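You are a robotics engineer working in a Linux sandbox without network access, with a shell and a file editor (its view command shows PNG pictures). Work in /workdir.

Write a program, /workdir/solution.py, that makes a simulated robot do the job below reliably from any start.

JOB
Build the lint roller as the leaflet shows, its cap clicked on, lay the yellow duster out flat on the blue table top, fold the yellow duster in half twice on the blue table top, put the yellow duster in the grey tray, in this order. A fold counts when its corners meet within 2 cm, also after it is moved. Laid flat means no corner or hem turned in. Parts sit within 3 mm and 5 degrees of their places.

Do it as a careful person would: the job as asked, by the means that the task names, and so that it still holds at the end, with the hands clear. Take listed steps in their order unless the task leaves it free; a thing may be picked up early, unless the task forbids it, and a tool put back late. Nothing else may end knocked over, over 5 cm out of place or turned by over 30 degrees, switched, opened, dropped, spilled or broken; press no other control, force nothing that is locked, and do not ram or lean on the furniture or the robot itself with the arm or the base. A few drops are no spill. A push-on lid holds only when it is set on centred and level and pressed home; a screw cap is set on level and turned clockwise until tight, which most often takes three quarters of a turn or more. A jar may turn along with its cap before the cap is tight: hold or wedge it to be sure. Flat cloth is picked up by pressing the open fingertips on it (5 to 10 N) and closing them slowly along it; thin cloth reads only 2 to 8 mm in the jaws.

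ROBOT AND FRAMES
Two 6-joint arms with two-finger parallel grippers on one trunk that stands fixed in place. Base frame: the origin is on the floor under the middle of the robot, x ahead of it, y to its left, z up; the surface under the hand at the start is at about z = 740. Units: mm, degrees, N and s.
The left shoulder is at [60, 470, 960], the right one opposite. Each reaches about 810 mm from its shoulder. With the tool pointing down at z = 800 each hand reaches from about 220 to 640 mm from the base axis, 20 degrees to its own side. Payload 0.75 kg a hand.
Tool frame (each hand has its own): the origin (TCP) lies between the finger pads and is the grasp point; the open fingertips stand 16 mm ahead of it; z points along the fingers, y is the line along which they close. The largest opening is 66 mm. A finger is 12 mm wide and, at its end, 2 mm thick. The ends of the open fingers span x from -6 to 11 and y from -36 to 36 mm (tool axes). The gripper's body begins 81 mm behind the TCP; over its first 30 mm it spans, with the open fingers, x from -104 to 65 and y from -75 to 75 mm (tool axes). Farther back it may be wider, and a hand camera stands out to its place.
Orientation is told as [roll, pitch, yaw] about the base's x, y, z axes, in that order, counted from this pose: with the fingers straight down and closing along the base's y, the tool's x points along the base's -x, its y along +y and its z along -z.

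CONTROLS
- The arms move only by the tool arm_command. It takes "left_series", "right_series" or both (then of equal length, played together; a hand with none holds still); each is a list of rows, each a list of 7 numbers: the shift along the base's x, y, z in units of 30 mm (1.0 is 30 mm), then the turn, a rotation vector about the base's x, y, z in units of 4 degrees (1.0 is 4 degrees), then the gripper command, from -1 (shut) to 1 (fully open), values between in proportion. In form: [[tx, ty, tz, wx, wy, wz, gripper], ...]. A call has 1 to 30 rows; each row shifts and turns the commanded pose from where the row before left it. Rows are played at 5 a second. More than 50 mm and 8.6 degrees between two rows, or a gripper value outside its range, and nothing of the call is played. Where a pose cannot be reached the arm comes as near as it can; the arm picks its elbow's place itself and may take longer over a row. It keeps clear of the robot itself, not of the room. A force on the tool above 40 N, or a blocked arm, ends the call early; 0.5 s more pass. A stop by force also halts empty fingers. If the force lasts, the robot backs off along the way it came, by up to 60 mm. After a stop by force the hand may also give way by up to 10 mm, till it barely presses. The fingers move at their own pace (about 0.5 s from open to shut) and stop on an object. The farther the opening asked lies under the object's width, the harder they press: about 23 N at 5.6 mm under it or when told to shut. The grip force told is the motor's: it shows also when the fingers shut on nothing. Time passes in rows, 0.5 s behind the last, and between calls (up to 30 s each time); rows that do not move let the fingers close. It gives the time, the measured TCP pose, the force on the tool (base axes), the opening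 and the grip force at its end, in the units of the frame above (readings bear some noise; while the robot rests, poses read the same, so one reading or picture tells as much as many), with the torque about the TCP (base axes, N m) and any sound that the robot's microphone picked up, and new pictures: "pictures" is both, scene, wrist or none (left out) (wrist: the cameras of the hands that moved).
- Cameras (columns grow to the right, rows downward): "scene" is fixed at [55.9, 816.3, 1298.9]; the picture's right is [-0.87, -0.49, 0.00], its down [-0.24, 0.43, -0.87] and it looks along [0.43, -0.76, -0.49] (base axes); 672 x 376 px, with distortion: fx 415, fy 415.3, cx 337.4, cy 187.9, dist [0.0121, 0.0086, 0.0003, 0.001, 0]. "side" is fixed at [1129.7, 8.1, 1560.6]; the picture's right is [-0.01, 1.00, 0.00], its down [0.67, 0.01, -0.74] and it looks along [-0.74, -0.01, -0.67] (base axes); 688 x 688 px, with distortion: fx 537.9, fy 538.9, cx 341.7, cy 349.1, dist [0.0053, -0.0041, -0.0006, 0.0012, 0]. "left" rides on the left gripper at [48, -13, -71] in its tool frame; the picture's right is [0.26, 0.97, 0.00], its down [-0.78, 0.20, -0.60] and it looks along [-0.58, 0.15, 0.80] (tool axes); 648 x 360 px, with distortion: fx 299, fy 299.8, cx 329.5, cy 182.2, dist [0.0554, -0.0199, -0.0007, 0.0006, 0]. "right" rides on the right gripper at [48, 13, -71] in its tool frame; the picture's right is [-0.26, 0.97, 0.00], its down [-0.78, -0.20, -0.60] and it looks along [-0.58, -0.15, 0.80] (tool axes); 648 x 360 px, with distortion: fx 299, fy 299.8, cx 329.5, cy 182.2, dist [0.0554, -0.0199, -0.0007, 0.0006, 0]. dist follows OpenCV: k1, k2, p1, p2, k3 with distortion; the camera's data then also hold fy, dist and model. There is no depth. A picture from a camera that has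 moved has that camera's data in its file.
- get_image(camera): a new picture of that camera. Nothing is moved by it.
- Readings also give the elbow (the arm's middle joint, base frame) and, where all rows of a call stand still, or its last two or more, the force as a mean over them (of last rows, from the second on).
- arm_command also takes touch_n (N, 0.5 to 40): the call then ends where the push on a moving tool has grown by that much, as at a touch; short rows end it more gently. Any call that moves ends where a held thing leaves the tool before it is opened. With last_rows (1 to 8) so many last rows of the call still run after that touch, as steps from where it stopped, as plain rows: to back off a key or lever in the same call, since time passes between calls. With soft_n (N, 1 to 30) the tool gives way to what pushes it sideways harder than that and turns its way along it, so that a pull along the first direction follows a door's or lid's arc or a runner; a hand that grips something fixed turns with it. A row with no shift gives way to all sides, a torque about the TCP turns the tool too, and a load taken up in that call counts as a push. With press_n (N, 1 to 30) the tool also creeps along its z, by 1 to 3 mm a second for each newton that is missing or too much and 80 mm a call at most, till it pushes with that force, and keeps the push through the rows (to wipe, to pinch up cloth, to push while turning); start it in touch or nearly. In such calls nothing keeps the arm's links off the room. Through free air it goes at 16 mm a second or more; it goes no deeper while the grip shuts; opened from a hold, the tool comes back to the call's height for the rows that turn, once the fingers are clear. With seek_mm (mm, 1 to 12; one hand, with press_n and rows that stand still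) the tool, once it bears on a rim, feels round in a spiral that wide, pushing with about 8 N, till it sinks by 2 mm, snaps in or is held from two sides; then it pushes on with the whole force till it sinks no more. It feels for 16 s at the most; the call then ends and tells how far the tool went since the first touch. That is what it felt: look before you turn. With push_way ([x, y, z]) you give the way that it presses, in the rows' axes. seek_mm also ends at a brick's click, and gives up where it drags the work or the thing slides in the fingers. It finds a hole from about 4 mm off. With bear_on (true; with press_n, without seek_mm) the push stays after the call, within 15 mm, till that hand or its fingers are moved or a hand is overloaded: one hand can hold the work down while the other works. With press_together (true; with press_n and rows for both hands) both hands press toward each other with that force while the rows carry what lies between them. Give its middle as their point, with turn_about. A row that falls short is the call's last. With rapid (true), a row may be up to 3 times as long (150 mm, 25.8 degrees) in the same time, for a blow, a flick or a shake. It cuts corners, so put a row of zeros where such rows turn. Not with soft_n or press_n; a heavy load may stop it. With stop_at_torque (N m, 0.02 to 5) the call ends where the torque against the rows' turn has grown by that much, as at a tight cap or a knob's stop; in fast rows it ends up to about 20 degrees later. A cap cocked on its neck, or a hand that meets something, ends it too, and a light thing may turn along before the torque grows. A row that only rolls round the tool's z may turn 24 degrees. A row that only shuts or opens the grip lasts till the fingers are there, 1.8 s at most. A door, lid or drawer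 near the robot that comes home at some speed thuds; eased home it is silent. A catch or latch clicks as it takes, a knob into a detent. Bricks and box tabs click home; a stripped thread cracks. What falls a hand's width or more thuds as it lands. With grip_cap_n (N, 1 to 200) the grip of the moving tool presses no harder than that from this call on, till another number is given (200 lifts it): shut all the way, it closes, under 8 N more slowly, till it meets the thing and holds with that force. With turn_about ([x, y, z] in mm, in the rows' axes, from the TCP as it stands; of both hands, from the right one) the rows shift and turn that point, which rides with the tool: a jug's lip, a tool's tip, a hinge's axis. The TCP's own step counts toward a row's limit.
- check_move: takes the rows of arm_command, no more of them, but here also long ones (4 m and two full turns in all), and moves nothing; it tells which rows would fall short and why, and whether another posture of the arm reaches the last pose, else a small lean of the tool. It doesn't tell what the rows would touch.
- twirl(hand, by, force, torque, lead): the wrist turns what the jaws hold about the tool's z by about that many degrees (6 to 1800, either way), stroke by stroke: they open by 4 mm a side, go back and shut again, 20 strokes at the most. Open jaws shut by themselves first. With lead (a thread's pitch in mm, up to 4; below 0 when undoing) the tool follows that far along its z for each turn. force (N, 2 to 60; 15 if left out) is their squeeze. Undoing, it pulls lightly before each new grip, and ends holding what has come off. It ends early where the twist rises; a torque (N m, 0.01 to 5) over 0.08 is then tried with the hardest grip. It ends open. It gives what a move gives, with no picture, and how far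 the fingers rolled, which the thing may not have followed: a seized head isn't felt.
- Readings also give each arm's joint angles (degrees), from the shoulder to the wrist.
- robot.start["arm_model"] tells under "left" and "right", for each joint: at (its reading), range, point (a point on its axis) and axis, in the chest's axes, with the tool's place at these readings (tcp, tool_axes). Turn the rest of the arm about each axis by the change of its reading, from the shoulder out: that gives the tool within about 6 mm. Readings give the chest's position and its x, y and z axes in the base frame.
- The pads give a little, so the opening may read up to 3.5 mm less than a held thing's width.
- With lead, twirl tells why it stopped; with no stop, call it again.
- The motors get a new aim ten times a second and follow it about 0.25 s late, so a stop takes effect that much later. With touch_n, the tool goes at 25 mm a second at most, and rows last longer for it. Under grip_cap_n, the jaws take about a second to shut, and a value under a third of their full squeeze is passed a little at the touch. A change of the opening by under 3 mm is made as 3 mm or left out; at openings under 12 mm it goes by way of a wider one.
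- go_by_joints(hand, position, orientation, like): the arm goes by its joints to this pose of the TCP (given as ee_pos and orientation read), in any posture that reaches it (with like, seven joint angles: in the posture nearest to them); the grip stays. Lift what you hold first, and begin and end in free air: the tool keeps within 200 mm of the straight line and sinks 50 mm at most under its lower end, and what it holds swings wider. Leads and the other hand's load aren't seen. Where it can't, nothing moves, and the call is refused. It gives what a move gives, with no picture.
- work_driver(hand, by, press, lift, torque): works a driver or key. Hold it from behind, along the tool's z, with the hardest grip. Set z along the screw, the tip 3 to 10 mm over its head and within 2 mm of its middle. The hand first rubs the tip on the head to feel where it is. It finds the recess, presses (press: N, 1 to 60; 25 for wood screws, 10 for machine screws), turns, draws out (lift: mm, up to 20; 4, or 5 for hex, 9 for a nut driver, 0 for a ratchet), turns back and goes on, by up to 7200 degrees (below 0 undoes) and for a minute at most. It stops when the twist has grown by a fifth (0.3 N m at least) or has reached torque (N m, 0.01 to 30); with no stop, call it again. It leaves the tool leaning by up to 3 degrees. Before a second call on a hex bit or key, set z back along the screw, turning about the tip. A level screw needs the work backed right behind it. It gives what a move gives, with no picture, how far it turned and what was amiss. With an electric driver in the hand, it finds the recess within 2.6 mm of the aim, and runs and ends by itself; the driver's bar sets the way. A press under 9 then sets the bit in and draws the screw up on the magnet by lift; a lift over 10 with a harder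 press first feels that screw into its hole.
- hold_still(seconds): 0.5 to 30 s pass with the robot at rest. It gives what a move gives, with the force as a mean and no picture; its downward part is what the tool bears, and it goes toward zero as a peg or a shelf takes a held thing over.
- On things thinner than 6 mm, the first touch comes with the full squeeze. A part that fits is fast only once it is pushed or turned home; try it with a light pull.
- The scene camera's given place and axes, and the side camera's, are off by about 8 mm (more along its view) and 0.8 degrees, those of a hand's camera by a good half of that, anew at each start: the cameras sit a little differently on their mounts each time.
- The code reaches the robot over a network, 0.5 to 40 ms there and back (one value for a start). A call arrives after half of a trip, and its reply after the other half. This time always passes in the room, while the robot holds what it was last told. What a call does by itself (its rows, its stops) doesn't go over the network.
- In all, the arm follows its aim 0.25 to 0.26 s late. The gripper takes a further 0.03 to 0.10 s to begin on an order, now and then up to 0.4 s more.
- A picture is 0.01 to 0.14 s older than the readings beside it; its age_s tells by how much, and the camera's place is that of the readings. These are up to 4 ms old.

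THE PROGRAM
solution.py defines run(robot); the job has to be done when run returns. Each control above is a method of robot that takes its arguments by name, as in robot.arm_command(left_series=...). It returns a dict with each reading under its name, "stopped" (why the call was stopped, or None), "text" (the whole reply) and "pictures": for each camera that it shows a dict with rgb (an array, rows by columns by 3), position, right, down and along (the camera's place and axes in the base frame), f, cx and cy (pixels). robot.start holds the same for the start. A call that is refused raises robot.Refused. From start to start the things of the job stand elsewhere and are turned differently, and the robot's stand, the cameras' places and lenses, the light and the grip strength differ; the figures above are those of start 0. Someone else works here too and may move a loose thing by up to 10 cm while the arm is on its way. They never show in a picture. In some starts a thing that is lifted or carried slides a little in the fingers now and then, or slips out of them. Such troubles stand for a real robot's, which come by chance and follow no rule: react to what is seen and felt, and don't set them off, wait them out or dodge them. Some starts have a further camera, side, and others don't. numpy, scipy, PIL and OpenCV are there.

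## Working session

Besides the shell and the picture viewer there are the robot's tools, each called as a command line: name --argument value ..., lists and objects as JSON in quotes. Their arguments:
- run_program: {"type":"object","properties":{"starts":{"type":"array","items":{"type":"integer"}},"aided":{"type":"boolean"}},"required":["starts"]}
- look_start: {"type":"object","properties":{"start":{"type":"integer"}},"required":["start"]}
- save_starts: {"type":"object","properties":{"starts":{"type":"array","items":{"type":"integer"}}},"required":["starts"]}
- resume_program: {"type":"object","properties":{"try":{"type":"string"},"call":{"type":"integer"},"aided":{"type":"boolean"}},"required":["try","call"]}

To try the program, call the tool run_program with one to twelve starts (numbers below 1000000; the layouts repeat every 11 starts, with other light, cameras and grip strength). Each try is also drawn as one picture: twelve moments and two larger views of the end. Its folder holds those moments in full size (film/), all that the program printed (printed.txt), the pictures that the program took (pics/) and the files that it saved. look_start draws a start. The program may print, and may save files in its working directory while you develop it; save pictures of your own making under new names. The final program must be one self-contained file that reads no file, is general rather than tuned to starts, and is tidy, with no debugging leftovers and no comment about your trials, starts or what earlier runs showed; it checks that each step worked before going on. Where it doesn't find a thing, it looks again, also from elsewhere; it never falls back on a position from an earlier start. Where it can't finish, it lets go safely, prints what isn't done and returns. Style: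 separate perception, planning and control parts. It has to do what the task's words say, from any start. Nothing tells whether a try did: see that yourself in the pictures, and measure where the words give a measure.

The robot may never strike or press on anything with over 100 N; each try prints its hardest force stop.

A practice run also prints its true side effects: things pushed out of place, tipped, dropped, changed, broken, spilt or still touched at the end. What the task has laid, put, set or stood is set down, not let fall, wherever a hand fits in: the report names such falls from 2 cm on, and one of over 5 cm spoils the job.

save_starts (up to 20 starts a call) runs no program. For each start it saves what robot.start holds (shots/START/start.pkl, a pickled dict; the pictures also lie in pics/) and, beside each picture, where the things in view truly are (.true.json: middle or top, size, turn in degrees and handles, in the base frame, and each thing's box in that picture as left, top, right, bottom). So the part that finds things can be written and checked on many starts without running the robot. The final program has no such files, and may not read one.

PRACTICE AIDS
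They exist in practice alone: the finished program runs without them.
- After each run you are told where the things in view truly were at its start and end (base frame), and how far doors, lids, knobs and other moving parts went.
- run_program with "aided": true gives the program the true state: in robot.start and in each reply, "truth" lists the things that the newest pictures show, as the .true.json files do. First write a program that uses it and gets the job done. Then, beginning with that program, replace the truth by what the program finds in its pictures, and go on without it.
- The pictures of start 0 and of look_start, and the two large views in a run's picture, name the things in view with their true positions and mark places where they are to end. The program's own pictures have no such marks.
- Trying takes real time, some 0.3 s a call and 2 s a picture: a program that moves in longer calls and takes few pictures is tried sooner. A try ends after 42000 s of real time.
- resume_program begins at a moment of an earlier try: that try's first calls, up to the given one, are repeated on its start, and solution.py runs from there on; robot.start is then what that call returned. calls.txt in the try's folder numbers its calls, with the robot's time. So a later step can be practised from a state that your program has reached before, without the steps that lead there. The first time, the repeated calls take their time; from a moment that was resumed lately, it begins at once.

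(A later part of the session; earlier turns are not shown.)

```bash
cd /workdir; cat src/e_planning.py
```

```text
# ======================================================================================
# Planning: room to move, routes and grasps
# ======================================================================================

def box_points(*spans, pitch=9.0):
    """Points on the faces of a box."""
    axes = [np.linspace(a, b, int(np.ceil((b - a) / pitch)) + 1) for a, b in spans]
    points = np.stack(np.meshgrid(*axes), -1).reshape(-1, 3)
    return points[np.any((points == points.min(0)) | (points == points.max(0)), 1)]


GRIPPER_POINTS = np.vstack([box_points(*spans) for spans in GRIPPER_BOXES])


def finger_points(opening):
    rings = [np.stack([block, (block + block[[2, 3, 0, 1, 6, 7, 4, 5]]) / 2]) for block in finger_blocks(opening)]
    return np.vstack([np.linspace(ring[:, :4], ring[:, 4:], 6).reshape(-1, 3) for ring in rings])


def housing_points(arm):
    """The gripper without its fingers, in the tool frame."""
    return np.vstack([GRIPPER_POINTS, box_points((43, 66), (-11, 11), (-95, -73)) + [0, 13 * arm.side, 0]])


def body_points(body):
    return body.pose.to_world([at_height(radius * toward(angle), z)
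                               for radius, bottom, top, _ in SHAPES[body.name].prisms
                               for z in np.linspace(bottom, top, int((top - bottom) / 10) + 2)
                               for angle in range(0, 360, 20)])


def distance_to(body, points):
    local = body.pose.to_local(points)
    from_axis, distances = norm(local[:, :2]), []
    for radius, bottom, top, _ in SHAPES[body.name].prisms:
        gaps = np.column_stack([from_axis - radius, np.maximum(bottom - local[:, 2], local[:, 2] - top)])
        distances.append(norm(np.maximum(gaps, 0)) + np.minimum(gaps.max(1), 0))
    return np.min(distances, 0)


class Scene:
    """What is known to stand on the table, and where the arms are."""

    def __init__(self):
        self.bodies = {}
        self.leaflet = self.tray = self.front = None
        self.arms = {}

    def blocks(self):
        """The corners of convex blocks round the standing parts and the leaflet."""
        blocks = [body_points(body) for body in self.bodies.values()]
        if self.leaflet is not None:
            depth, width, height = LEAFLET_SIZE
            blocks.append(self.leaflet.to_world(np.vstack([
                np.linspace([x, -width / 2, z], [x, width / 2, z], 12) for x, z in ((0, 0), (depth, 0), (depth, height))])))
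        return blocks

    def distance(self, points, skip=()):
        """How far each point is from the nearest obstacle other than the table."""
        x, _, z = points.T
        distances = [np.maximum.reduce([x - 177, z - 835, 780 - z])]
        distances += [distance_to(body, points) for name, body in self.bodies.items() if name not in skip]
        if self.leaflet is not None:
            x, y, z = self.leaflet.to_local(points).T
            cos, sin = toward(LEAFLET_LEAN)
            distances.append(np.maximum.reduce([z * sin - x * cos, x - LEAFLET_SIZE[0],
                                                np.abs(y) - LEAFLET_SIZE[1] / 2, z - LEAFLET_SIZE[2]]))
        if self.tray is not None and "tray" not in skip:
            x, y, z = self.tray.to_local(points).T
            distances.append(np.maximum(np.maximum(np.abs(x), np.abs(y)) - TRAY_SIZE / 2, z))
        return np.min(distances, 0)

    def in_tray(self, points, margin):
        """Whether all points lie within the tray's outline, and by a margin."""
        local = self.tray.to_local([at_height(point, TRAY_RIM) for point in points])
        return np.abs(local).max() < TRAY_SIZE / 2 - margin

    def room(self, arm, pose, points, skip=()):
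        """The least room around the arm at a pose; points are the hand's, in the tool frame."""
        elbow, wrist, _ = arm.links(arm.joints(pose))
        points, forearm = pose.to_world(points), np.linspace(elbow, wrist, 12)
        rooms = [self.distance(points, skip).min(), points[:, 2].min() - TABLE_Z + 20,
                 self.distance(forearm, skip).min() - 40]
        for hand, capsules in self.arms.items():
            for a, b, radius in capsules if hand != arm.hand else ():
                rooms += [distance_to_segment(points[::4], a, b).min() - radius,
                          distance_to_segment(forearm, a, b).min() - radius - 45]
        return min(rooms)


def hand_points(arm, opening, held=None):
    """Points all over the hand and the body that it holds, in the tool frame."""
    return np.vstack([housing_points(arm), finger_points(opening)] + ([body_points(held)] if held else []))


def straight(start, goal, pace=38.0, turn=6.2):
    """The poses along the straight way to a goal, one for each row."""
    step = start.step_to(goal)
    count = int(np.ceil(max(norm(step[:3]) / pace, norm(step[3:]) / turn, 1e-3)))
    return [between(start, goal, share) for share in np.arange(1, count + 1) / count]


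def by_joints(arm, start, goal, pace=40.0):
    """The poses along an even turn of all joints to a goal, one for each row."""
    first, last = arm.joints(start), arm.joints(goal)
    fine = [arm.pose(q) for q in np.linspace(first, last, 9)]
    steps = np.array([a.step_to(b) for a, b in zip(fine, fine[1:])])
    count = int(np.ceil(8 * max(norm(steps[:, :3]).max() / pace, norm(steps[:, 3:]).max() / 6.2, 1e-3)))
    return [arm.pose(q) for q in np.linspace(first, last, count + 1)[1:]]


def raised(arm, pose, z, pull):
    """A pose above the given one and by a pull nearer to the robot, at the height z or as near to it as the arm gets."""
    for height in np.arange(z, pose.p[2], -15.0):
        higher = Pose(at_height(pose.p[:2] - [np.clip(pose.p[0] - 280, 0, pull), 0], height), pose.R)
        if arm.leeway(higher) > min(6, arm.leeway(pose)):
            return higher
    return pose


def plan_route(scene, arm, start, goal, points, pace=40.0):
    """The lowest way between two poses that keeps clear of things, or else the clearest one."""
    wanted = min(30, *(scene.room(arm, pose, points) - 3 for pose in (start, goal)))
    best = -np.inf, None
    for z, pull in [(z, 0) for z in (0, 860, 920, 980, 1030, 1080, 1130)] + [(1030, 90), (1130, 160)]:
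        first, last = raised(arm, start, z, pull), raised(arm, goal, z, pull)
        middle = by_joints(arm, first, last, pace)
        path = (straight(start, first, pace) if first is not start else []) + middle
        path += straight(last, goal, pace) if last is not goal else []
        checked = [start] + path
        checked += [between(a, b, 0.5) for a, b in zip(checked, path)]
        room = min(scene.room(arm, pose, points) for pose in checked)
        room = min(room - wanted, *(scene.room(arm, pose, points) - 25 for pose in middle[2:-2]), np.inf)
        if room >= 0:
            return path
        best = max(best, (room, path), key=lambda pair: pair[0])
    return best[1]


# How a part is held: the tool's point that its axis runs through, that point's height on the
# part, the part's width there, the most that the fingers may press, and the leans to choose from.
Hold = namedtuple("Hold", "point height width squeeze leans")
HOLDS = {
    "ring": Hold((4, 0, 11), 7.5, 32.0, 200, (36, 42, 48)),
    "drum": Hold((2, 0, 4), 36.0, 35.5, 200, (30, 36, 44, 24)),
    "roll": Hold((2, 0, 4), 36.0, 47.0, 6, (33, 38, 45)),
    "cap": Hold((4, 0, 11), 12.0, 21.0, 200, (28, 36, 44, 20)),
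    "cover": Hold((2, 0, 6), 40.0, 54.4, 12, (38, 44, 50)),
}
# The heights on the stand at which a part's foot clears everything, meets its guide and is seated,
# what guides it, and the tilt at which a sleeve is hooked over that guide.
Seat = namedtuple("Seat", "clear entry home guide tilt")
SEATS = {
    "ring": Seat(213.4, 213.4, 101.2, "handle", 0),
    "drum": Seat(213.4, 213.4, 113.2, "handle", 0),
    "roll": Seat(213.4, 201.2, 101.2, "drum", 12),
    "cap": Seat(213.4, 213.4, 201.8, "handle", 0),
    "cover": Seat(220.0, 204.5, 101.2, "roll", 0),
}
BACK_OFF = 75.0
HOVER = 25.0


def holding(body, azimuth, lean):
    """The tool's pose that holds an upright part."""
    hold, axes = HOLDS[body.name], tool_axes(azimuth, lean)
    return Pose(body.pose.p + hold.height * UP - axes @ hold.point, axes)


def carrying(held, place, azimuth):
    """The tool's pose that brings a held body to a place, with the fingers toward the azimuth."""
    axes = TOOL_DOWN @ turn_between(held.pose.R[:, 2], -UP)
    axes = turn_between(UP, place.R[:, 2]) @ rot([0, 0, azimuth + 90 - heading(axes[:, 1])]) @ axes
    return Pose(place.p - axes @ held.pose.p, axes)


def backed_off(pose, by=BACK_OFF):
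    return pose.shifted(-by * pose.R[:, 2])


def on_stand(scene, height):
    return scene.bodies["stand"].pose.nudged([0, 0, height, 0, 0, 0])


def rate(scene, arm, poses, touched):
    """How well a row of poses suits the open hand, apart from the things it works on; below zero it doesn't."""
    leeway = min(arm.leeway(pose) for pose in poses)
    if leeway < 0:
        return leeway - 100
    points = hand_points(arm, OPEN)
    room = min(scene.room(arm, pose, points, touched) for pose in poses) - 4
    if room < 0:
        return room
    return 18 + min(room, 16) + 0.3 * min(leeway, 15) - 0.1 * abs(arm.joints(poses[0])[5])


def plan_placing(scene, arm, held):
    """The rating of the best azimuth at which to lower a held part onto the stand, and that azimuth."""
    seat, options = SEATS[held.name], []
    built = ("stand", *PARTS[:PARTS.index(held.name)])
    for azimuth in range(-70, 31, 10):
        first, last = (carrying(held, on_stand(scene, height), azimuth) for height in (seat.clear + HOVER, seat.home))
        rating = rate(scene, arm, [last, backed_off(last), between(first, last, 0.5), first], built)
        options.append((rating - 0.1 * abs(azimuth + 15) * (rating > 0), azimuth))
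    return max(options)


def plan_watching(scene, arm, azimuth):
    """A pose from which the other hand's camera sees across a hand that works at the stand toward the azimuth."""
    options, points = [], hand_points(arm, OPEN)
    for across, distance, lean in product(azimuth + np.arange(60, 121, 10), range(170, 330, 30), (45, 35)):
        place = scene.bodies["stand"].pose.p[:2] - distance * toward(across)
        pose = Pose(at_height(place, 980 + 0.02 * distance * (45 - lean)), tool_axes(across, lean))
        lack = min(arm.leeway(pose) - 4, 0) + min(scene.room(arm, pose, points) - 30, 0)
        options.append((10 * lack - abs(across - azimuth - 90) - 0.3 * distance, pose))
    return max(options, key=lambda option: option[0])[1]


def plan_grasp(scene, arm, body):
    """The rating of the best pose in which to take a standing part to the stand, and that pose."""
    options, leans = [], HOLDS[body.name].leans
    for lean in leans:
        placing, _ = plan_placing(scene, arm, Body(body.name, holding(body, 0, lean).inverse() @ body.pose))
        for azimuth in np.arange(-136, 137, 8) + arm.outward(body.pose.p):
            grasp = holding(body, azimuth, lean)
            poses = [grasp, backed_off(grasp, BACK_OFF / 2), backed_off(grasp), grasp.shifted(70 * UP),
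                     grasp.shifted(140 * UP)]
            rating = rate(scene, arm, poses, [body.name]) + 5 * min(placing, 0)
            options.append((rating - 0.3 * abs(lean - leans[0]) * (rating > 0), grasp))
    return max(options, key=lambda option: option[0])


# ======================================================================================
# Planning: looking at, pinching and leading the duster
# ======================================================================================

# The fingers hide most of a hand camera's picture; its clear band lies this far ahead of the tool's z.
BAND = 17
PINCH_OPENING = 44.0
LEANS = (0, 6, -6, 12, -12, 18, -18, 24, -24, 28, 32, 36, 40, 45)
SIDES = {"left": 1, "right": -1}


def plan_gaze(scene, arm, target, distance, azimuth):
    """A pose whose camera has a point of the table in its clear band, from as straight above as it can."""
    options, points = [], hand_points(arm, OPEN)
    for slant, turn in product(range(0, 61, 5), (0, -25, 25, -50, 50)):
        axes = tool_axes(azimuth + turn, slant - BAND)
        camera = at_height(target, TABLE_Z) - distance * tool_axes(azimuth + turn, slant)[:, 2]
        options.append((slant + 0.6 * abs(turn), Pose(camera - axes @ arm.mount.p, axes)))
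    for _, pose in sorted(options, key=lambda option: option[0]):
        if arm.at_ease(pose) and arm.leeway(pose) > 3 and scene.room(arm, pose, points) > 25:
            return pose
    return None


def suits(scene, arm, pose):
    """Whether the hand can come down to a pose on the table with its fingers open for a pinch."""
    skip = ["tray"] if scene.in_tray([pose.to_world(TIPS)], 50) else []
    poses = pose, pose.shifted(40 * UP)
    return (all(arm.at_ease(pose) and arm.leeway(pose) > 3 for pose in poses)
            and all(scene.room(arm, pose, hand_points(arm, PINCH_OPENING), skip) > 6 for pose in poses))


def plan_stance(scene, arm, place, azimuth, leans=LEANS):
    """The tool's pose with the first of the leans at which both fingertips can stand at a place, or None."""
    poses = (tips_at(at_height(place, TABLE_Z), tool_axes(azimuth, lean)) for lean in leans)
    return next((pose for pose in poses if suits(scene, arm, pose)), None)


def lean_of(pose):
    return np.degrees(np.arccos(np.clip(-pose.R[2, 2], -1, 1)))


def plan_pinch(scene, arm, silhouette, tip, azimuths):
    """The tool's pose that pinches the cloth as near to a tip of it as there is room for, or None.

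    Both fingertips are to stand on the cloth; where it is narrow, they may stand astride of it.
    """
    offsets = np.moveaxis(np.mgrid[-70:71:2.0, -70:71:2.0], 0, -1).reshape(-1, 2)
    costs = []
    for azimuth in azimuths:
        feet = np.array([x * toward(azimuth) + y * (PINCH_OPENING / 2 + 1) * toward(azimuth + 90)
                         for y in (0, -1, 1) for x in (-4, 4)])
        depths = silhouette.inside(tip + offsets[:, None] + feet)
        margin, astride = depths.min(1), np.where(depths[:, :2].min(1) > 5, 50, np.inf)
        costs.append(norm(offsets) + np.where(margin < 2, astride, 4 * np.maximum(6 - margin, 0)))
    turns = np.abs(np.subtract.outer(azimuths, azimuths))
    costs = np.array(costs) + 0.03 * np.abs(azimuths - np.mean(azimuths))[:, None]
    best_cost, best = np.inf, None
    for _ in range(150):
        turn, spot = np.unravel_index(costs.argmin(), costs.shape)
        if costs[turn, spot] >= best_cost:
            break
        pose = plan_stance(scene, arm, tip + offsets[spot], azimuths[turn])
        if pose is not None and costs[turn, spot] + 0.25 * lean_of(pose) < best_cost:
            best_cost, best = costs[turn, spot] + 0.25 * lean_of(pose), pose
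        costs[np.ix_(turns[turn] < 15, norm(offsets - offsets[spot]) < 5)] = np.inf
    return best


def within_reach(arm, point, axes):
    """The tool's pose with its tips at a point, tipped outward from the axes no more than the reach asks."""
    side = at_height(toward(arm.outward(point) - 90), 0)
    low, high = 0.0, 85 - lean_of(Pose(point, axes))
    if arm.at_ease(tips_at(point, axes)):
        return tips_at(point, axes)
    for _ in range(9):
        tilt = (low + high) / 2
        low, high = (low, tilt) if arm.at_ease(tips_at(point, rot(tilt * side) @ axes)) else (tilt, high)
    return tips_at(point, rot(high * side) @ axes)


def given_room(scene, arm, stop, way):
    """A stop of the shut fingers, moved along a way by as little as keeps the hand clear of the things on the table."""
    scene, points = copy(scene), hand_points(arm, 4)
    scene.arms = {}
    return max((stop.shifted(by * way) for by in range(0, 61, 10)),
               key=lambda moved: min(scene.room(arm, within_reach(arm, *moved), points), 18) - 0.05 * norm(moved.p - stop.p))


def plan_lead(arms, starts, stops, pace):
    """Paths on which the hands' tips go in step from stop to stop; a stop is a pose of the tips."""
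    fine = {hand: [starts[hand]] for hand in stops}
    lasts = {hand: Pose(starts[hand].to_world(TIPS), starts[hand].R) for hand in stops}
    for goals in zip(*stops.values()):
        goals = dict(zip(stops, goals))
        count = max(len(straight(lasts[hand], goals[hand], 4, 1)) for hand in stops)
        for hand, share in product(stops, np.arange(1, count + 1) / count):
            fine[hand].append(within_reach(arms[hand], *between(lasts[hand], goals[hand], share)))
        lasts = goals
    steps = np.array([[a.step_to(b) for a, b in zip(path, path[1:])] for path in fine.values()])
    rows = np.r_[0, np.cumsum(np.maximum(norm(steps[..., :3]) / pace, norm(steps[..., 3:]) / 5.5).max(0))]
    picked = np.interp(np.linspace(0, rows[-1], int(rows[-1]) + 2)[1:], rows, np.arange(len(rows)))
    return {hand: [between(path[int(k)], path[int(np.ceil(k))], k % 1) for k in picked] for hand, path in fine.items()}


# The free square of the table: the x of its near side and the y of its middle.
Ground = namedtuple("Ground", "near middle")
# From this x on, an upright hand that lays a hem down stays clear of the robot's base.
EASY_NEAR = 240


def plan_ground(scene):
    """The square beside the tray that leaves the most room to the tray, the other things and the table's edge."""
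    first = scene.tray.p[1] + (TRAY_SIZE + CLOTH_SIZE) / 2
    square = box_points((0, CLOTH_SIZE), (-CLOTH_SIZE / 2, CLOTH_SIZE / 2), (CLOTH_Z, CLOTH_Z))

    def crowding(ground):
        others = scene.distance(square + [*ground, 0], ["tray"]).min()
        return ((40 - ground.middle + first) ** 2 + 2 * max(35 - others, 0) ** 2 + max(EASY_NEAR - ground.near, 0) ** 2
                + 4 * max(scene.front + 25 - ground.near, 0) ** 2)

    return min((Ground(near, first + gap) for near in range(206, 281, 2) for gap in range(14, 39, 2)), key=crowding)


class Line(namedtuple("Line", "centre angle span")):
    """A level line between the hands: its middle, its heading from the right hand to the left, and its length."""

    def end(self, hand):
        return self.centre + SIDES[hand] * self.span / 2 * toward(self.angle)

    def shifted(self, by):
        return self._replace(centre=self.centre + by)

    def inward(self, hand):
        return self.angle + 90 * (1 + SIDES[hand])

    def azimuth(self, hand):
        """On a long line the hands face each other; on a short one they stand back to back."""
        return self.inward(hand) + 180 * (self.span < CLOTH_SIZE / 2)

    def lean(self, hand):
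        """The lean at which a hand keeps clear of the other."""
        return 0 if self.span > CLOTH_SIZE / 2 else {"left": -10, "right": -8}[hand]

    def stops(self, way, steps):
        """For both hands, a stop for each step: a shift along the way and a height over the table."""
        return {hand: [Pose(at_height(self.end(hand) + shift * way, TABLE_Z + height),
                            tool_axes(self.azimuth(hand), self.lean(hand))) for shift, height in steps] for hand in HANDS}


def leans_apart(span):
    """The leans that keep two hands apart that face each other over a span."""
    return [lean for lean in LEANS if toward(lean) @ [115, -112] < span / 2 - 32] or LEANS[-1:]


def line_through(ends):
    left, right = (ends[hand][:2] for hand in HANDS)
    return Line((left + right) / 2, heading(left - right), norm(left - right))


# The thickness of the cloth under a pressing fingertip.
LAYER = 0.95
# The duster is carried by a flap along an edge: its width for one layer, for two and for four.
FLAPS = {1: 28.0, 2: 35.0, 4: 32.0}
EDGE_OPENINGS = {1: 44.0, 2: 48.0, 4: 46.0}
# How far from the corners the hands take an edge of the open duster and the end of the strip, whose fold is on the right.
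MARGINS = {1: {"left": 13, "right": 18}, 2: {"left": 30, "right": 24}}
# The least x of an edge that a hand can take; a nearer one is first drawn ahead from so far within the duster.
NEAREST_EDGE = 278.0
DRAW_DEPTH = 120.0
# Before they carry the near edge over, the hands draw it back to this x. The higher they hold it, the nearer the far edge comes.
DRAW_BACK = 185.0
FAR_EDGES = {110: 480, 150: 455, 190: 428}
# The outer layer falls behind in the second fold, so the first leaves it this much ahead at the end that is carried.
STAGGER = 6.0
# A flap is stroked flat at this height over the table, with the fingers this far open.
SWEEP_HEIGHT = 11.0
SWEEP_OPENING = 26.0


def ease_of(scene, arms, stops, apart=True):
    """How well both hands get through their stops: the least of their room and leeway, and their arms' distance."""
    worst = np.inf
    for places in zip(*stops.values()):
        poses = {hand: within_reach(arms[hand], *place) for hand, place in zip(stops, places)}
        scene.arms = {hand: arms[hand].capsules(pose) for hand, pose in poses.items() if apart}
        for (hand, pose), place in zip(poses.items(), places):
            arm, tipped = arms[hand], norm(rotvec(pose.R @ place.R.T))
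            worst = min(worst, scene.room(arm, pose, hand_points(arm, 10)[::3]) - 8, 2 * arm.leeway(pose) - 6, 60 - tipped)
    return worst


def step_tilt(layers, inward, opening):
    """The turn that lets the inner fingertip stand on some layers of cloth while the outer one is on the table."""
    return rot(np.degrees(np.arcsin(LAYER * layers / max(opening, 10 + 2 * layers))) * at_height(toward(heading(inward) - 90), 0))


def edge_stance(edge, inward, layers, azimuth, lean):
    """The tool's pose with one fingertip a flap's width within an edge of the duster and the other on the table outside."""
    return tips_at(at_height(edge + (FLAPS[layers] - EDGE_OPENINGS[layers] / 2) * inward, TABLE_Z),
                   step_tilt(layers / 2, inward, EDGE_OPENINGS[layers]) @ tool_axes(azimuth, lean))


def scooping(start, inward, layers):
    """The poses on which the outer fingertip slides along the table, as the fingers shut evenly, up to the inner one."""
    first = EDGE_OPENINGS[layers]
    axes = step_tilt(layers, inward, first).T @ start.R
    return [tips_at(start.to_world(TIPS) + at_height((first - opening) * 0.58 * inward, 0), step_tilt(layers, inward, opening) @ axes)
            for opening in np.linspace(first, 0, int(first / 2.3))[1:]]


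def end_of(corners, way):
    """The two corners of a rectangle that lie farthest along a way, by the hand on whose side they lie."""
    return dict(zip(HANDS, sorted(corners[np.argsort(corners @ way)[2:]], key=lambda corner: -corner[1])))


def grip_line(ends, margins):
    """The line between the points at which the hands take an edge with given ends."""
    along = toward(line_through(ends).angle)
    return line_through({hand: ends[hand] - side * margins[hand] * along for hand, side in SIDES.items()})


def plan_edge_grip(scene, arm, edge, inward, layers, azimuth, lean=0):
    """The pose, as near as can be to a given lean, in which a hand can take a point of the duster's edge; or None."""
    scene = copy(scene)
    scene.arms = {}
    poses = (edge_stance(edge, inward, layers, azimuth, lean + more) for more in LEANS)
    return next((pose for pose in poses if suits(scene, arm, pose)), None)


def too_near_by(line):
    return max(NEAREST_EDGE - min(line.end(hand)[0] for hand in HANDS), 0)


def landing_line(ends, overhangs, span, gain):
    """Where to set down a carried edge so that its corners come to lie on the ends of the far edge."""
    way = toward(line_through(ends).angle - 90)
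    line = line_through({hand: ends[hand] - (overhangs[hand][0] + gain) * way for hand in HANDS})
    # Where the right end is a fold, only the corners on the left have to meet.
    spare = line.span - span - overhangs["left"][1] - overhangs["right"][1]
    inset = overhangs["left"][1] + (spare + STAGGER if span > CLOTH_SIZE / 2 else 0)
    return Line(line.end("left") - (inset + span / 2) * toward(line.angle), line.angle, span)


def plan_draw_back(scene, arms, line, way):
    """The least height at which to draw a held edge back so that it can be laid on the far edge, and the ease of that."""
    scene, options = copy(scene), []
    scene.arms = {}
    for height, far in FAR_EDGES.items():
        steps = [((x - line.centre[0]) / way[0], z) for x, z in ((DRAW_BACK, height), (far - 35, 11), (far + 10, 11))]
        options.append((height, min(ease_of(scene, arms, line.stops(way, steps), False), 0)))
    return max(options, key=lambda option: option[1])


def can_fold_strip(scene, arms, centre, way):
    """Whether a strip that lies along a way, give or take a little, can be taken at its near end and carried over."""
    scene, across = copy(scene), toward(heading(way) + 90)
    scene.arms = {}
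    for miss in product((-7, 7), repeat=2):
        ends = {hand: centre + miss - CLOTH_SIZE / 2 * way + side * CLOTH_SIZE / 4 * across for hand, side in SIDES.items()}
        line = grip_line(ends, MARGINS[2])
        line = line.shifted(too_near_by(line) * way)
        if not all(suits(scene, arms[hand], edge_stance(line.end(hand), way, 2, line.azimuth(hand), 0)) for hand in HANDS):
            return False
    return plan_draw_back(scene, arms, line, way)[1] > -8


def pinwheel(start, goal, grips):
    """The stops on which two fingertips turn the strip from one line to another, each at a corner that leads."""
    lines = [Line(*(a + share * (b - a) for a, b in zip(start, goal))) for share in np.linspace(0, 1, 10)]
    return {hand: [Pose(at_height(line.centre + side * (grips[0] * toward(line.angle) + grips[1] * toward(line.angle + 90)),
                                  TABLE_Z + 3), tool_axes(line.angle - 180, 0)) for line in lines]
            for hand, side in SIDES.items()}


def plan_turn(scene, arms, strip):
    """Where to turn the strip so that it can be folded again, and the hands' stops on the way there; or None."""
    scene, options = copy(scene), []
    for angle, x, y in product(range(168, 193, 6), range(390, 470, 10), range(-115, -10, 10)):
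        goal = Line(np.array([x, y]), angle, CLOTH_SIZE)
        cloth = goal.centre + np.array([CLOTH_SIZE / 2 * (a * toward(angle) + b * toward(angle + 90))
                                        for a in (-1, 0, 1) for b in np.linspace(-0.5, 0.5, 7)])
        gap = min(scene.distance(np.insert(cloth, 2, CLOTH_Z, 1)).min(), cloth[:, 0].min() - scene.front + 30)
        options.append((max(20 - gap, 0) ** 2 + norm(goal.centre - [415, -55]) + 2 * abs(angle - 180), goal))
    best = -np.inf, None
    for _, goal in sorted(options, key=lambda option: option[0])[:20]:
        if can_fold_strip(scene, arms, goal.centre, toward(goal.angle + 180)):
            for grips in ((115, 65), (100, 60)):
                stops = pinwheel(strip, goal, grips)
                best = max(best, (ease_of(scene, arms, stops), (goal.centre, stops)), key=lambda pair: pair[0])
                LAST[0]=max(best[0],-999) #D
                if best[0] > 0:
                    return best[1]
    return best[1]
```

```bash
cd /workdir; ls runs/107_start64 | head -80 | tr '\n' ' '; for s in 64 68 70 72 73 74 75; do echo "== $s"; grep -aE -A6 'landed' runs/107_start$s/out.txt | grep -aE 'landed|opened|swept|=FOLD' | sed 's/array//g' | cut -c1-230; done
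```

```text
calls.txt ck_cap.pkl ck_cover.pkl ck_drum.pkl ck_flat.pkl ck_fold1.pkl ck_ring.pkl ck_roll.pkl ck_survey.pkl ck_turned.pkl ck_upright1.pkl ck_upright2.pkl film.png log.pkl out.txt printed.txt sil_1009_over.png sil_1013_near.png sil_372_over.png sil_376_near.png sil_397_over.png sil_401_near.png sil_443_over.png sil_447_near.png sil_481_over.png sil_485_near.png sil_500_near.png sil_533_over.png sil_595_over.png sil_602_over.png sil_688_over.png sil_712_over.png sil_796_over.png sil_800_near.png sil_820_over.png sil_824_near.png sil_841_over.png sil_845_near.png sil_866_over.png sil_868_near.png sil_885_over.png sil_889_near.png sil_895_over.png sil_899_near.png sil_921_over.png sil_925_near.png sil_942_over.png sil_946_near.png sil_966_over.png sil_970_near.png solution.py == 64
[670] t=968 rt=2241 landed [447.9  34.6 750.1] [ 434.3 -279.7  750.3] [447.4  36.1] [ 433.8 -279.5] [[446, 50, 749], [437, -275, 770], [475, -292, 741], [473, 59, 741]] open 0.5 top 770.0 
[674] t=971 rt=2255 opened [([462.6,  32.6, 754.3]), ([ 447.2, -281.6,  750.8])] [[464, 51, 756], [457, -288, 746], [476, -293, 741], [473, 59, 741]] open 0.5 top 756.0 
[678] t=975 rt=2270 swept [([493.7,  34.9, 748.3]), ([ 483.2, -281.1,  750.8])] [[488, 49, 755], [459, -292, 747], [475, -293, 741], [494, 57, 741]] open 0.51 top 755.0 
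[682] t=988 rt=2281 =FOLD1 [[488, 49, 755], [459, -292, 747], [475, -293, 741], [494, 57, 741]] open 0.51 top 755.0 
== 68
[1116] t=1580 rt=4575 landed [476.7  61.  748.4] [ 430.2 -247.2  750.8] [476.1  61. ] [ 428.9 -247.5] [[477, 71, 761], [427, -261, 749], [454, -267, 741], [495, 66, 748]] open 0.49 top 763.0 
[1120] t=1584 rt=4591 opened [([490.2,  56.4, 751.9]), ([ 443.7, -248. ,  749.9])] [[493, 76, 746], [430, -258, 766], [454, -267, 741], [496, 70, 745]] open 0.49 top 766.0 
[1124] t=1588 rt=4613 swept [([525.4,  55.5, 751.2]), ([ 479.3, -252.2,  751.6])] [[507, 72, 747], [451, -262, 761], [454, -267, 741], [500, 70, 748]] open 0.49 top 761.0 
[1128] t=1600 rt=4627 =FOLD1 [[507, 72, 747], [451, -262, 761], [454, -267, 741], [500, 70, 748]] open 0.49 top 761.0 
[1232] t=1760 rt=5050 landed [413.  -34.7 750.9] [ 413.8 -144.5  752.2] [413.2 -35.4] [ 412.5 -146. ] [[406, -4, 766], [438, -4, 749], [441, -7, 741], [410, -24, 761]] open 0.24 top 773.0 
[1236] t=1764 rt=5063 opened [([425. , -37.1, 749.4]), ([ 424.1, -148.2,  748.7])] [[434, -13, 773], [440, -6, 751], [443, -8, 741], [432, -21, 763]] open 0.25 top 773.0 
[1240] t=1768 rt=5078 swept [([461.4, -37.2, 750.3]), ([ 461.6, -145.3,  751.1])] [[474, -3, 756], [464, -1, 742], [466, -4, 741], [461, -15, 759]] open 0.26 top 761.0 
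[1244] t=1779 rt=5088 =FOLD2 [[475, -1, 755], [463, -1, 746], [465, -4, 741], [464, -12, 758]] open 0.27 top 761.0 
== 70
[923] t=1321 rt=3473 landed [453.8 128.5 751. ] [ 438.6 -186.2  751.4] [453.4 129.1] [ 437.9 -186.3] [[448, -201, 761], [462, -198, 741], [481, 151, 742], [452, 126, 770]] open 0.46 top 770.0 
[927] t=1324 rt=3489 opened [([467.4, 129.3, 749.7]), ([ 451.7, -186.6,  750.6])] [[458, -198, 761], [461, -199, 741], [486, 152, 741], [478, 129, 766]] open 0.47 top 769.0 
[931] t=1328 rt=3505 swept [([502.7, 126.2, 751.3]), ([ 486.4, -186.7,  750.9])] [[467, -196, 741], [454, -202, 741], [520, 141, 741], [513, 121, 765]] open 0.48 top 765.0 
[935] t=1340 rt=3520 =FOLD1 [[467, -196, 741], [454, -202, 741], [519, 142, 743], [522, 120, 744]] open 0.48 top 757.0 
[1035] t=1502 rt=4122 landed [378.5 -16.3 754.2] [ 368.7 -115.3  751.3] [378.4 -13.2] [ 369.2 -116. ] [[411, 27, 741], [416, 16, 741], [377, 15, 758], [390, 13, 763]] open 0.24 top 782.0 
[1039] t=1505 rt=4150 opened [([392.9, -11.6, 747.8]), ([ 382.8, -116. ,  750.3])] [[413, 32, 741], [419, 20, 741], [377, 20, 756], [386, 7, 769]] open 0.24 top 781.0 
[1043] t=1509 rt=4180 swept [([426.5, -18.8, 750.1]), ([ 417.1, -118.5,  750.8])] [[443, 30, 741], [448, 19, 741], [415, 15, 757], [430, 1, 768]] open 0.24 top 781.0 
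[1047] t=1520 rt=4195 =FOLD2 [[443, 31, 741], [448, 19, 741], [419, 18, 764], [444, 5, 764]] open 0.25 top 781.0 
== 72
[872] t=1188 rt=2848 landed [430.3  95.8 750.6] [ 439.6 -212.9  750.2] [430.1  95.8] [ 439.6 -213.2] [[455, 126, 741], [459, -223, 741], [432, -228, 749], [418, 92, 761]] open 0.5 top 774.0 
[876] t=1191 rt=2863 opened [([443.3,  94.9, 748.9]), ([ 452.4, -212.1,  750.4])] [[455, 126, 741], [462, -223, 741], [431, -230, 749], [418, 104, 765]] open 0.5 top 772.0 
[880] t=1195 rt=2877 swept [([479.7,  96.4, 752.4]), ([ 489. , -212.7,  749.9])] [[455, 126, 741], [463, -224, 741], [453, -227, 761], [449, 107, 751]] open 0.51 top 761.0 
[884] t=1206 rt=2886 =FOLD1 [[455, 126, 741], [463, -224, 741], [453, -227, 761], [449, 107, 751]] open 0.51 top 761.0 
== 73
[738] t=994 rt=2446 landed [450.7  -5.9 750.6] [ 449.1 -320.1  749.3] [449.9  -5. ] [ 450.4 -319.6] [[446, 4, 750], [448, -324, 749], [470, -331, 744], [472, 24, 741]] open 0.48 top 768.0 
[742] t=996 rt=2459 opened [([466.1,  -3.1, 751.6]), ([ 463.4, -321.5,  749.9])] [[473, 9, 764], [461, -324, 752], [475, -329, 743], [474, 23, 741]] open 0.48 top 769.0 
[746] t=1000 rt=2472 swept [([499.5,  -6.8, 753.5]), ([ 497.8, -318.9,  749.7])] [[505, -1, 764], [459, -326, 752], [472, -331, 743], [498, 20, 741]] open 0.5 top 764.0 
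[750] t=1013 rt=2484 =FOLD1 [[517, 2, 741], [459, -326, 752], [472, -331, 743], [498, 20, 741]] open 0.5 top 756.0 
== 74
[862] t=1243 rt=3235 landed [435.4  54.2 748. ] [ 443.3 -261.2  751.2] [438.   53.7] [ 442.4 -261.6] [[465, 70, 741], [474, -278, 741], [445, -280, 759], [435, 60, 754]] open 0.49 top 760.0 
[866] t=1246 rt=3253 opened [([449.7,  56.7, 749. ]), ([ 456.3, -263.2,  750.6])] [[467, 72, 741], [473, -279, 741], [454, -283, 750], [452, 55, 761]] open 0.5 top 761.0 
[870] t=1251 rt=3270 swept [([483.9,  54.3, 747.7]), ([ 492.3, -259.9,  750.3])] [[467, 72, 741], [473, -278, 741], [467, -282, 743], [471, 66, 746]] open 0.5 top 753.0 
[874] t=1263 rt=3283 =FOLD1 [[467, 72, 741], [473, -278, 741], [467, -282, 743], [467, 63, 752]] open 0.5 top 753.0 
== 75
[896] t=1281 rt=2897 landed [451.3  34.  749.9] [ 445.6 -284.5  750.9] [450.7  34.2] [ 445.2 -284.6] [[449, 45, 749], [449, -294, 749], [480, -288, 743], [475, 58, 741]] open 0.48 top 765.0 
[900] t=1284 rt=2910 opened [([464.1,  33.4, 749.1]), ([ 457.8, -284.4,  749.8])] [[463, 48, 773], [466, -295, 758], [480, -288, 743], [476, 60, 741]] open 0.49 top 773.0 
[904] t=1288 rt=2928 swept [([499.9,  34.2, 748.9]), ([ 494.5, -285.3,  750.8])] [[504, 46, 746], [469, -297, 756], [478, -290, 743], [488, 62, 741]] open 0.5 top 758.0 
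[908] t=1301 rt=2941 =FOLD1 [[503, 46, 747], [469, -297, 756], [478, -290, 743], [488, 62, 741]] open 0.5 top 757.0 
```

```bash
cd /workdir; cat src/f_control.py; cat src/c_scene.py; cat dev/x_n1.py dev/x_f1.py; cat build.py; ls dev
```

```text
# ======================================================================================
# Control
# ======================================================================================

class Rig:
    """Moves the hands to true poses and takes their pictures.

    Every move starts from where the tool is read to be, so the joints' lag never adds up.
    """

    # How far the command of each joint must turn back before friction lets the joint follow.
    DEAD_BAND = np.array([0.6, 0.9, 0.9, 0.1, 0.1, 0.1])

    def __init__(self, robot):
        self.robot, self.reply = robot, robot.start
        self.arms = {hand: Arm(hand) for hand in HANDS}
        self.openings = {hand: OPEN if self.width(hand) > 60 else SHUT for hand in HANDS}
        self.ways = {hand: np.zeros(6) for hand in HANDS}
        self.held = dict.fromkeys(HANDS)
        self.heard = []
        self.scene = Scene()

    def pose(self, hand):
        return self.arms[hand].corrected(*self.arms[hand].reading(self.reply))

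    def tips(self, hand):
        return self.pose(hand).to_world(TIPS)

    def width(self, hand):
        return self.reply[hand + "_grip_width"]

    def force(self, hand):
        return np.array(self.reply.get(hand + "_mean force", self.reply[hand + "_force"]))

    def torque(self, hand):
        return np.array(self.reply[hand + "_ft_torque"])

    def _rows(self, hand, path, count, opening, gradually):
        arm = self.arms[hand]
        angles = [arm.joints(pose) - arm.offsets for pose in [self.pose(hand)] + list(path)]
        told, first_ways, turning = [arm.pose(angles[0])], self.ways[hand], angles[0]
        for q in angles[1:]:
            moved = np.abs(q - turning) > 0.04
            self.ways[hand] = np.where(moved, np.sign(q - turning), self.ways[hand])
            turning = np.where(moved, q, turning)
            told.append(arm.pose(q + (self.ways[hand] - first_ways) * self.DEAD_BAND / 2))
        told += told[-1:] * (count - len(path))
        last = self.openings[hand] = self.openings[hand] if opening is None else opening
        first = self.width(hand) if gradually else last
        return np.array([np.r_[(b.p - a.p) / 30, rotvec(b.R @ a.R.T) / 4, width / 33 - 1]
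                         for a, b, width in zip(told, told[1:], np.linspace(first, last, count))])

    def play(self, paths, rest=1, opening=None, gradually=False, **options):
        """Lead the hands along their paths, one pose a row. Returns why it was stopped, if it was.

        The fingers go to the opening at once, or gradually over all the rows.
        """
        count = max(map(len, paths.values())) + rest
        rows = {hand: self._rows(hand, path, count, opening, gradually) for hand, path in paths.items()}
        # Rows that are longer than the robot takes are split.
        parts = 1 + int(max(max(norm(r[:, :3]).max() / 1.62, norm(r[:, 3:6]).max() / 2.1) for r in rows.values()))
        rows = {hand: np.repeat(r / np.r_[[parts] * 6, 1], parts, 0).tolist() for hand, r in rows.items()}
        for first in range(0, count * parts, 30):
            series = {hand + "_series": r[first:first + 30] for hand, r in rows.items()}
            self.reply = self.robot.arm_command(**series, **options)
            self.heard.append(str(self.reply.get("heard", "")))
            if self.reply["stopped"]:
                break
        self.scene.arms = {hand: arm.capsules(self.pose(hand)) for hand, arm in self.arms.items()}
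        return self.reply["stopped"]

    def move_all(self, goals, pace=40.0, **options):
        return self.play({hand: straight(self.pose(hand), goal, pace) for hand, goal in goals.items()}, **options)

    def move(self, hand, goal, pace=40.0, **options):
        return self.move_all({hand: goal}, pace, **options)

    def shift(self, hand, by, **options):
        return self.move(hand, self.pose(hand).shifted(by), **options)

    def grip(self, hands, opening, rest=2, **options):
        return self.play(dict.fromkeys(hands, []), rest, opening, **options)

    def travel(self, hand, goal, **options):
        """Go to a pose that may be far off, clear of the things on the table. Returns why it was stopped, if it was."""
        arm, held = self.arms[hand], self.held[hand]
        points = hand_points(arm, self.width(hand), held)
        for _ in range(3):
            path = plan_route(self.scene, arm, self.pose(hand), goal, points, 28.0 if held else 38.0)
            stopped = self.play({hand: path}, **options)
            if stopped or norm(self.pose(hand).p - goal.p) < 35:
                break
            note('travel short',hand,self.pose(hand).p,goal.p) #D
        return stopped

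    def lead(self, stops, pace=25.0, **options):
        """Lead the tips of one or both hands in step through their stops."""
        paths = plan_lead(self.arms, {hand: self.pose(hand) for hand in stops}, stops, pace)
        r=self.play(paths, **options) #D
        for h in stops: #D
            if norm(self.tips(h)-stops[h][-1].p)>22: note('SHORT',h,self.tips(h),stops[h][-1].p) #D
        return r #D
        return self.play(paths, **options)

    def settle(self, hand, goal, within=1.0, tries=8):
        """Take up the joints' friction until the tool is at the goal."""
        for _ in range(tries):
            step = self.pose(hand).step_to(goal)
            if norm(step[:3]) < within and norm(step[3:]) < within:
                return
            self.move(hand, goal, rest=0)

    def look(self, hand, **options):
        """A picture of the hand's camera, once the arm is at rest."""
        self.play({hand: []}, pictures="wrist", **options)
        return View(self.arms[hand], self.reply["pictures"][hand], self.reply)


# ======================================================================================
# Perception: the things on the table
# ======================================================================================

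PARTS_AREA = (180, -250), (700, 560)
LEAFLET_SIZE = (195, 420, 265)
LEAFLET_LEAN = 36
TRAY_SIZE, TRAY_RIM, TRAY_FLOOR = 250, 770.0, 744.0


def find_parts(views, name, low, high, spread=(4, 4, 3, 1.5, 1.5, 1)):
    """The (view, fit) pairs that agree on where a standing thing is."""
    sightings = [(view, fit) for view in views for fit in find_standing(view, name, low, high, spread)
                 if fit.quality > 0.45]
    group = agreeing(sightings, 4.5 * spread[0])
    return group if any(fit.quality > 0.6 for _, fit in group) else []


def others_than(bodies, *names):
    return [body for name, body in bodies.items() if name not in names]


def sight(bodies, view, name):
    """A standing part as the view shows it at or near its known place, or None."""
    known = bodies[name]
    near = find_standing(view, name, known.pose.p[:2] - 60, known.pose.p[:2] + 60, (3, 3, 2, 1, 1, 1))
    guesses = [Body(name, known.pose.shifted([x, y, 0])) for x, y in product((0, -5, 5), repeat=2)]
    fits = [fit_body(view, body, (2, 2, 2, 0.7, 0.7, 1), 8, others_than(bodies, name))
            for body in guesses + [fit.body for fit in near if fit.quality > 0.4]]
    best = max(fits, key=lambda fit: fit.quality * (len(fit.match.points) >= 25))
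    note('sight',name,round(best.quality,2),len(best.match.points),best.body.pose.p-known.pose.p) #D
    if best.quality < 0.55 or len(best.match.points) < 25:
        return None
    return Body(name, Pose(best.body.pose.p, np.eye(3)))


def still_there(bodies, view, name):
    fit = fit_body(view, bodies[name], (2, 2, 1.5, 0.5, 0.5, 1), 4, others_than(bodies, name))
    return fit.quality > 0.6 and len(fit.match.points) >= 25


def fit_held(view, body, spread, others=(), search=True):
    """Fit a part in the fingers, which close along its y axis; it may have slid or turned between them."""
    def fit(x=0, z=0, turn=0, wider=0.0):
        return fit_body(view, body, spread + wider * np.array([1, 0, 1, 0, 2, 0]), 6 if search else 4, others,
                        flats=True, pivot=HOLDS[body.name].height, start=[x, 0, z, 0, turn, 0], swell=0.3)

    near = fit()
    if near.quality > 0.66 or not search:
        return near
    far = max((fit(*start, wider=6.0) for start in product((-6, 0, 6), (-12, -6, 0, 6), (-12, 0, 12))),
              key=lambda fit: fit.quality * (len(fit.match.points) > 0.7 * len(near.match.points)))
    return far if far.quality > max(near.quality + 0.12, 0.6) else near


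def contrast_map(views, colour, grid):
    """From 1 where the views show the colour at the grid's points to -1 where they show the table."""
    total, count = np.zeros(grid.shape[:2], np.float32), 0.5
    for view in views:
        pixels = view.project(grid)
        total += view.sample((view.colours[colour] - view.colours["table"]) * view.free, pixels)
        count = count + view.sample(view.free.astype(np.float32), pixels)
    return total / count


def find_patch(views, colour, low, high, z, inside, around, turns):
    """The pose at which a rectangle shows a colour and the rest of a larger one shows the table.

    The rectangles are (lowest x, highest x, half the width in y) in the pose's own frame.
    """
    pitch = 4.0
    grid = level_grid(low, high, z, pitch)
    contrast = contrast_map(views, colour, grid)
    offsets = np.moveaxis(np.mgrid[-62:63, -62:63], 0, -1) * pitch
    best = 0.45, None
    for turn in turns:
        x, y = offsets @ toward(turn), np.abs(offsets @ toward(turn + 90))
        core, whole = ((x > a) & (x < b) & (y < c) for a, b, c in (inside, around))
        kernel = core / core.sum() - (whole & ~core) / (whole & ~core).sum()
        score = cv2.filter2D(contrast, -1, kernel.astype(np.float32), borderType=cv2.BORDER_CONSTANT)
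        if score.max() > best[0]:
            best = score.max(), Pose(grid.reshape(-1, 3)[score.argmax()], rot([0, 0, turn]))
    return best[1]


def find_leaflet(views):
    """The middle of the foot of the leaflet's face, with x pointing away from the robot."""
    half = LEAFLET_SIZE[1] / 2
    return find_patch(views, "white", (380, -250), (850, 750), TABLE_Z,
                      (0, 30, half), (-30, 30, half + 20), range(-30, 31, 2))


def find_tray(views):
    """The middle of the tray at the height of its rim."""
    half = TRAY_SIZE / 2
    return find_patch(views, "grey", (150, -750), (750, -50), TRAY_RIM,
                      (-half, half, half), (-half - 25, half + 25, half + 25), range(-44, 45, 2))


def find_table_front(views):
    """The x at which the table begins."""
    grid = level_grid((140, -300), (420, 300), TABLE_Z, 2.0)
    table, seen = np.zeros((2, len(grid)))
    for view in views:
        pixels = view.project(grid)
        table += view.sample(view.colours["table"] * view.free, pixels).sum(1)
        seen += view.sample(view.free.astype(np.float32), pixels).sum(1)
    return grid[np.cumsum(table / np.maximum(seen, 1) - 0.25).argmin(), 0, 0]
def main(rig,spy):
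    V=dict(ck='036_start58/ck_flat',steps='1u2t',centre=None); V.update(VARIANT); globals().update({k:v for k,v in V.items() if k.isupper()})
    restore(rig,f'/workdir/runs/{V["ck"]}.pkl'); centre=np.array(V['centre']) if V['centre'] else own(rig).mean(0)
    try:
        if 'p' in V['steps']:
            # push the flat duster forward by pinching its far part
            c=own(rig); ends=end_of(c,toward(0)); line=line_through({h:ends[h]+[-120,-14*SIDES[h]] for h in HANDS})
            poses={h:plan_stance(rig.scene,rig.arms[h],line.end(h),-90) for h in HANDS}
            for h in HANDS: rig.travel(h,backed_off(poses[h],42),opening=PINCH_OPENING)
            touch_down(rig,poses); rig.move_all({h:rig.pose(h).shifted([V.get('push',34),0,0]) for h in HANDS},4,**PRESS)
            rig.move_all({h:backed_off(rig.pose(h),60) for h in HANDS},10); park(rig); checkpoint(rig,'flat'); centre=duster(rig,tag='pushed')[:,:2].mean(0)
        if '1' in V['steps']: centre=fold(rig,centre,1); checkpoint(rig,'fold1'); note(centre); gaps(rig,'=FOLD1')
        if 'L' in V['steps']:
            line=line_between(rig)._replace(span=V['span']); overhangs={h:np.array(o) for h,o in zip(HANDS,V['over'])}; ends={h:np.array(o,float) for h,o in zip(HANDS,V['ends'])}
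            centre=line_through(lay_on(rig,line,overhangs,ends,FLAP_GAINS[2])).centre-[87,0]; checkpoint(rig,'fold2'); note(centre); gaps(rig,'=FOLD2')
        if 'u' in V['steps']: centre=turn_strip(rig,centre); checkpoint(rig,'turned'); note(centre); gaps(rig,'=TURNED')
        if '2' in V['steps']: centre=fold(rig,centre,2); checkpoint(rig,'fold2'); note(centre); gaps(rig,'=FOLD2')
        if 't' in V['steps']: put_in_tray(rig,centre); gaps(rig,'=TRAY')
    except Setback as e: note('SETBACK',e)
def main(rig,spy):
    V=dict(ck='036_start58/ck_flat',n=2); V.update(VARIANT)
    restore(rig,f'/workdir/runs/{V["ck"]}.pkl'); s=Spreading(rig)
    tips=s.near_tips(s.look(80,210))
    for _ in range(V['n']):
        s.take_hem(tips); s.lay_free_hem(s.hang_up()); tips=s.near_tips(s.look(80,210))
        s.lay_flat(tips); cloth=s.look(40,175,310); note('=FLAT',s.is_flat(cloth)); tips=s.near_tips(cloth)
    checkpoint(rig,'flat'); fold(rig,cloth.centre(),1); gaps(rig,'=FOLD1')
import glob,sys
src=''.join(open(f).read() for f in sorted(glob.glob('/workdir/src/[a-z]_*.py')))
open('/workdir/dev/sol.py','w').write(src)
if len(sys.argv)>1:
    if sys.argv[1]=='final': src=''.join(l for l in src.splitlines(True) if not l.rstrip().endswith('#D'))
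    extra='' if sys.argv[1]=='final' else open('/workdir/dev/hooks.py').read()+(open(sys.argv[1]).read() if sys.argv[1]!='dev' else '')
    open('/workdir/solution.py','w').write(src+extra)
__pycache__
_v.py
_x.py
cal1.py
cal2.pkl
cal2.py
cal3.py
cal4.py
cl.py
dry.py
dry2.py
dry3.py
dry5.py
dry6.py
dry7.py
ed.py
fit0.py
flats.py
full.py
hooks.py
hull.py
kin0.py
last.py
lay.py
layouts.pkl
lib0.py
mix.py
names.py
near.py
o.sh
p.sh
seq.py
side.py
sol.py
t1.py
t10.py
t11.py
t12.py
t13.py
t14.py
t15.py
t16.py
t17.py
t18.py
t19.py
t2.py
t20.py
t21.py
t22.py
t23.py
t24.py
t25.py
t26.py
t3.py
t30.py
t31.py
t32.py
t33.py
t34.py
t4.py
t40.py
t41.py
t42.py
t43.py
t5.py
t50.py
t51.py
t52.py
t6.py
t7.py
t8.py
t9.py
tc.py
tq.py
v.py
x_all.py
x_build.py
x_c1.py
x_c2.py
x_c3.py
x_carry.py
x_edge.py
x_f1.py
x_f2.py
x_f5.py
x_ff.py
x_g1.py
x_g2.py
x_g3.py
x_g4.py
x_g5.py
x_g6.py
x_k1.py
x_k2.py
x_k3.py
x_l2.py
x_l3.py
x_lay.py
x_lv.py
x_m2.py
x_m3.py
x_n1.py
x_p1.py
x_p2.py
x_p3.py
x_p4.py
x_peck.py
x_pick.py
x_q1.py
x_s1.py
x_s2.py
x_servo.py
x_step.py
x_survey.py
x_t1.py
zoom.py
```

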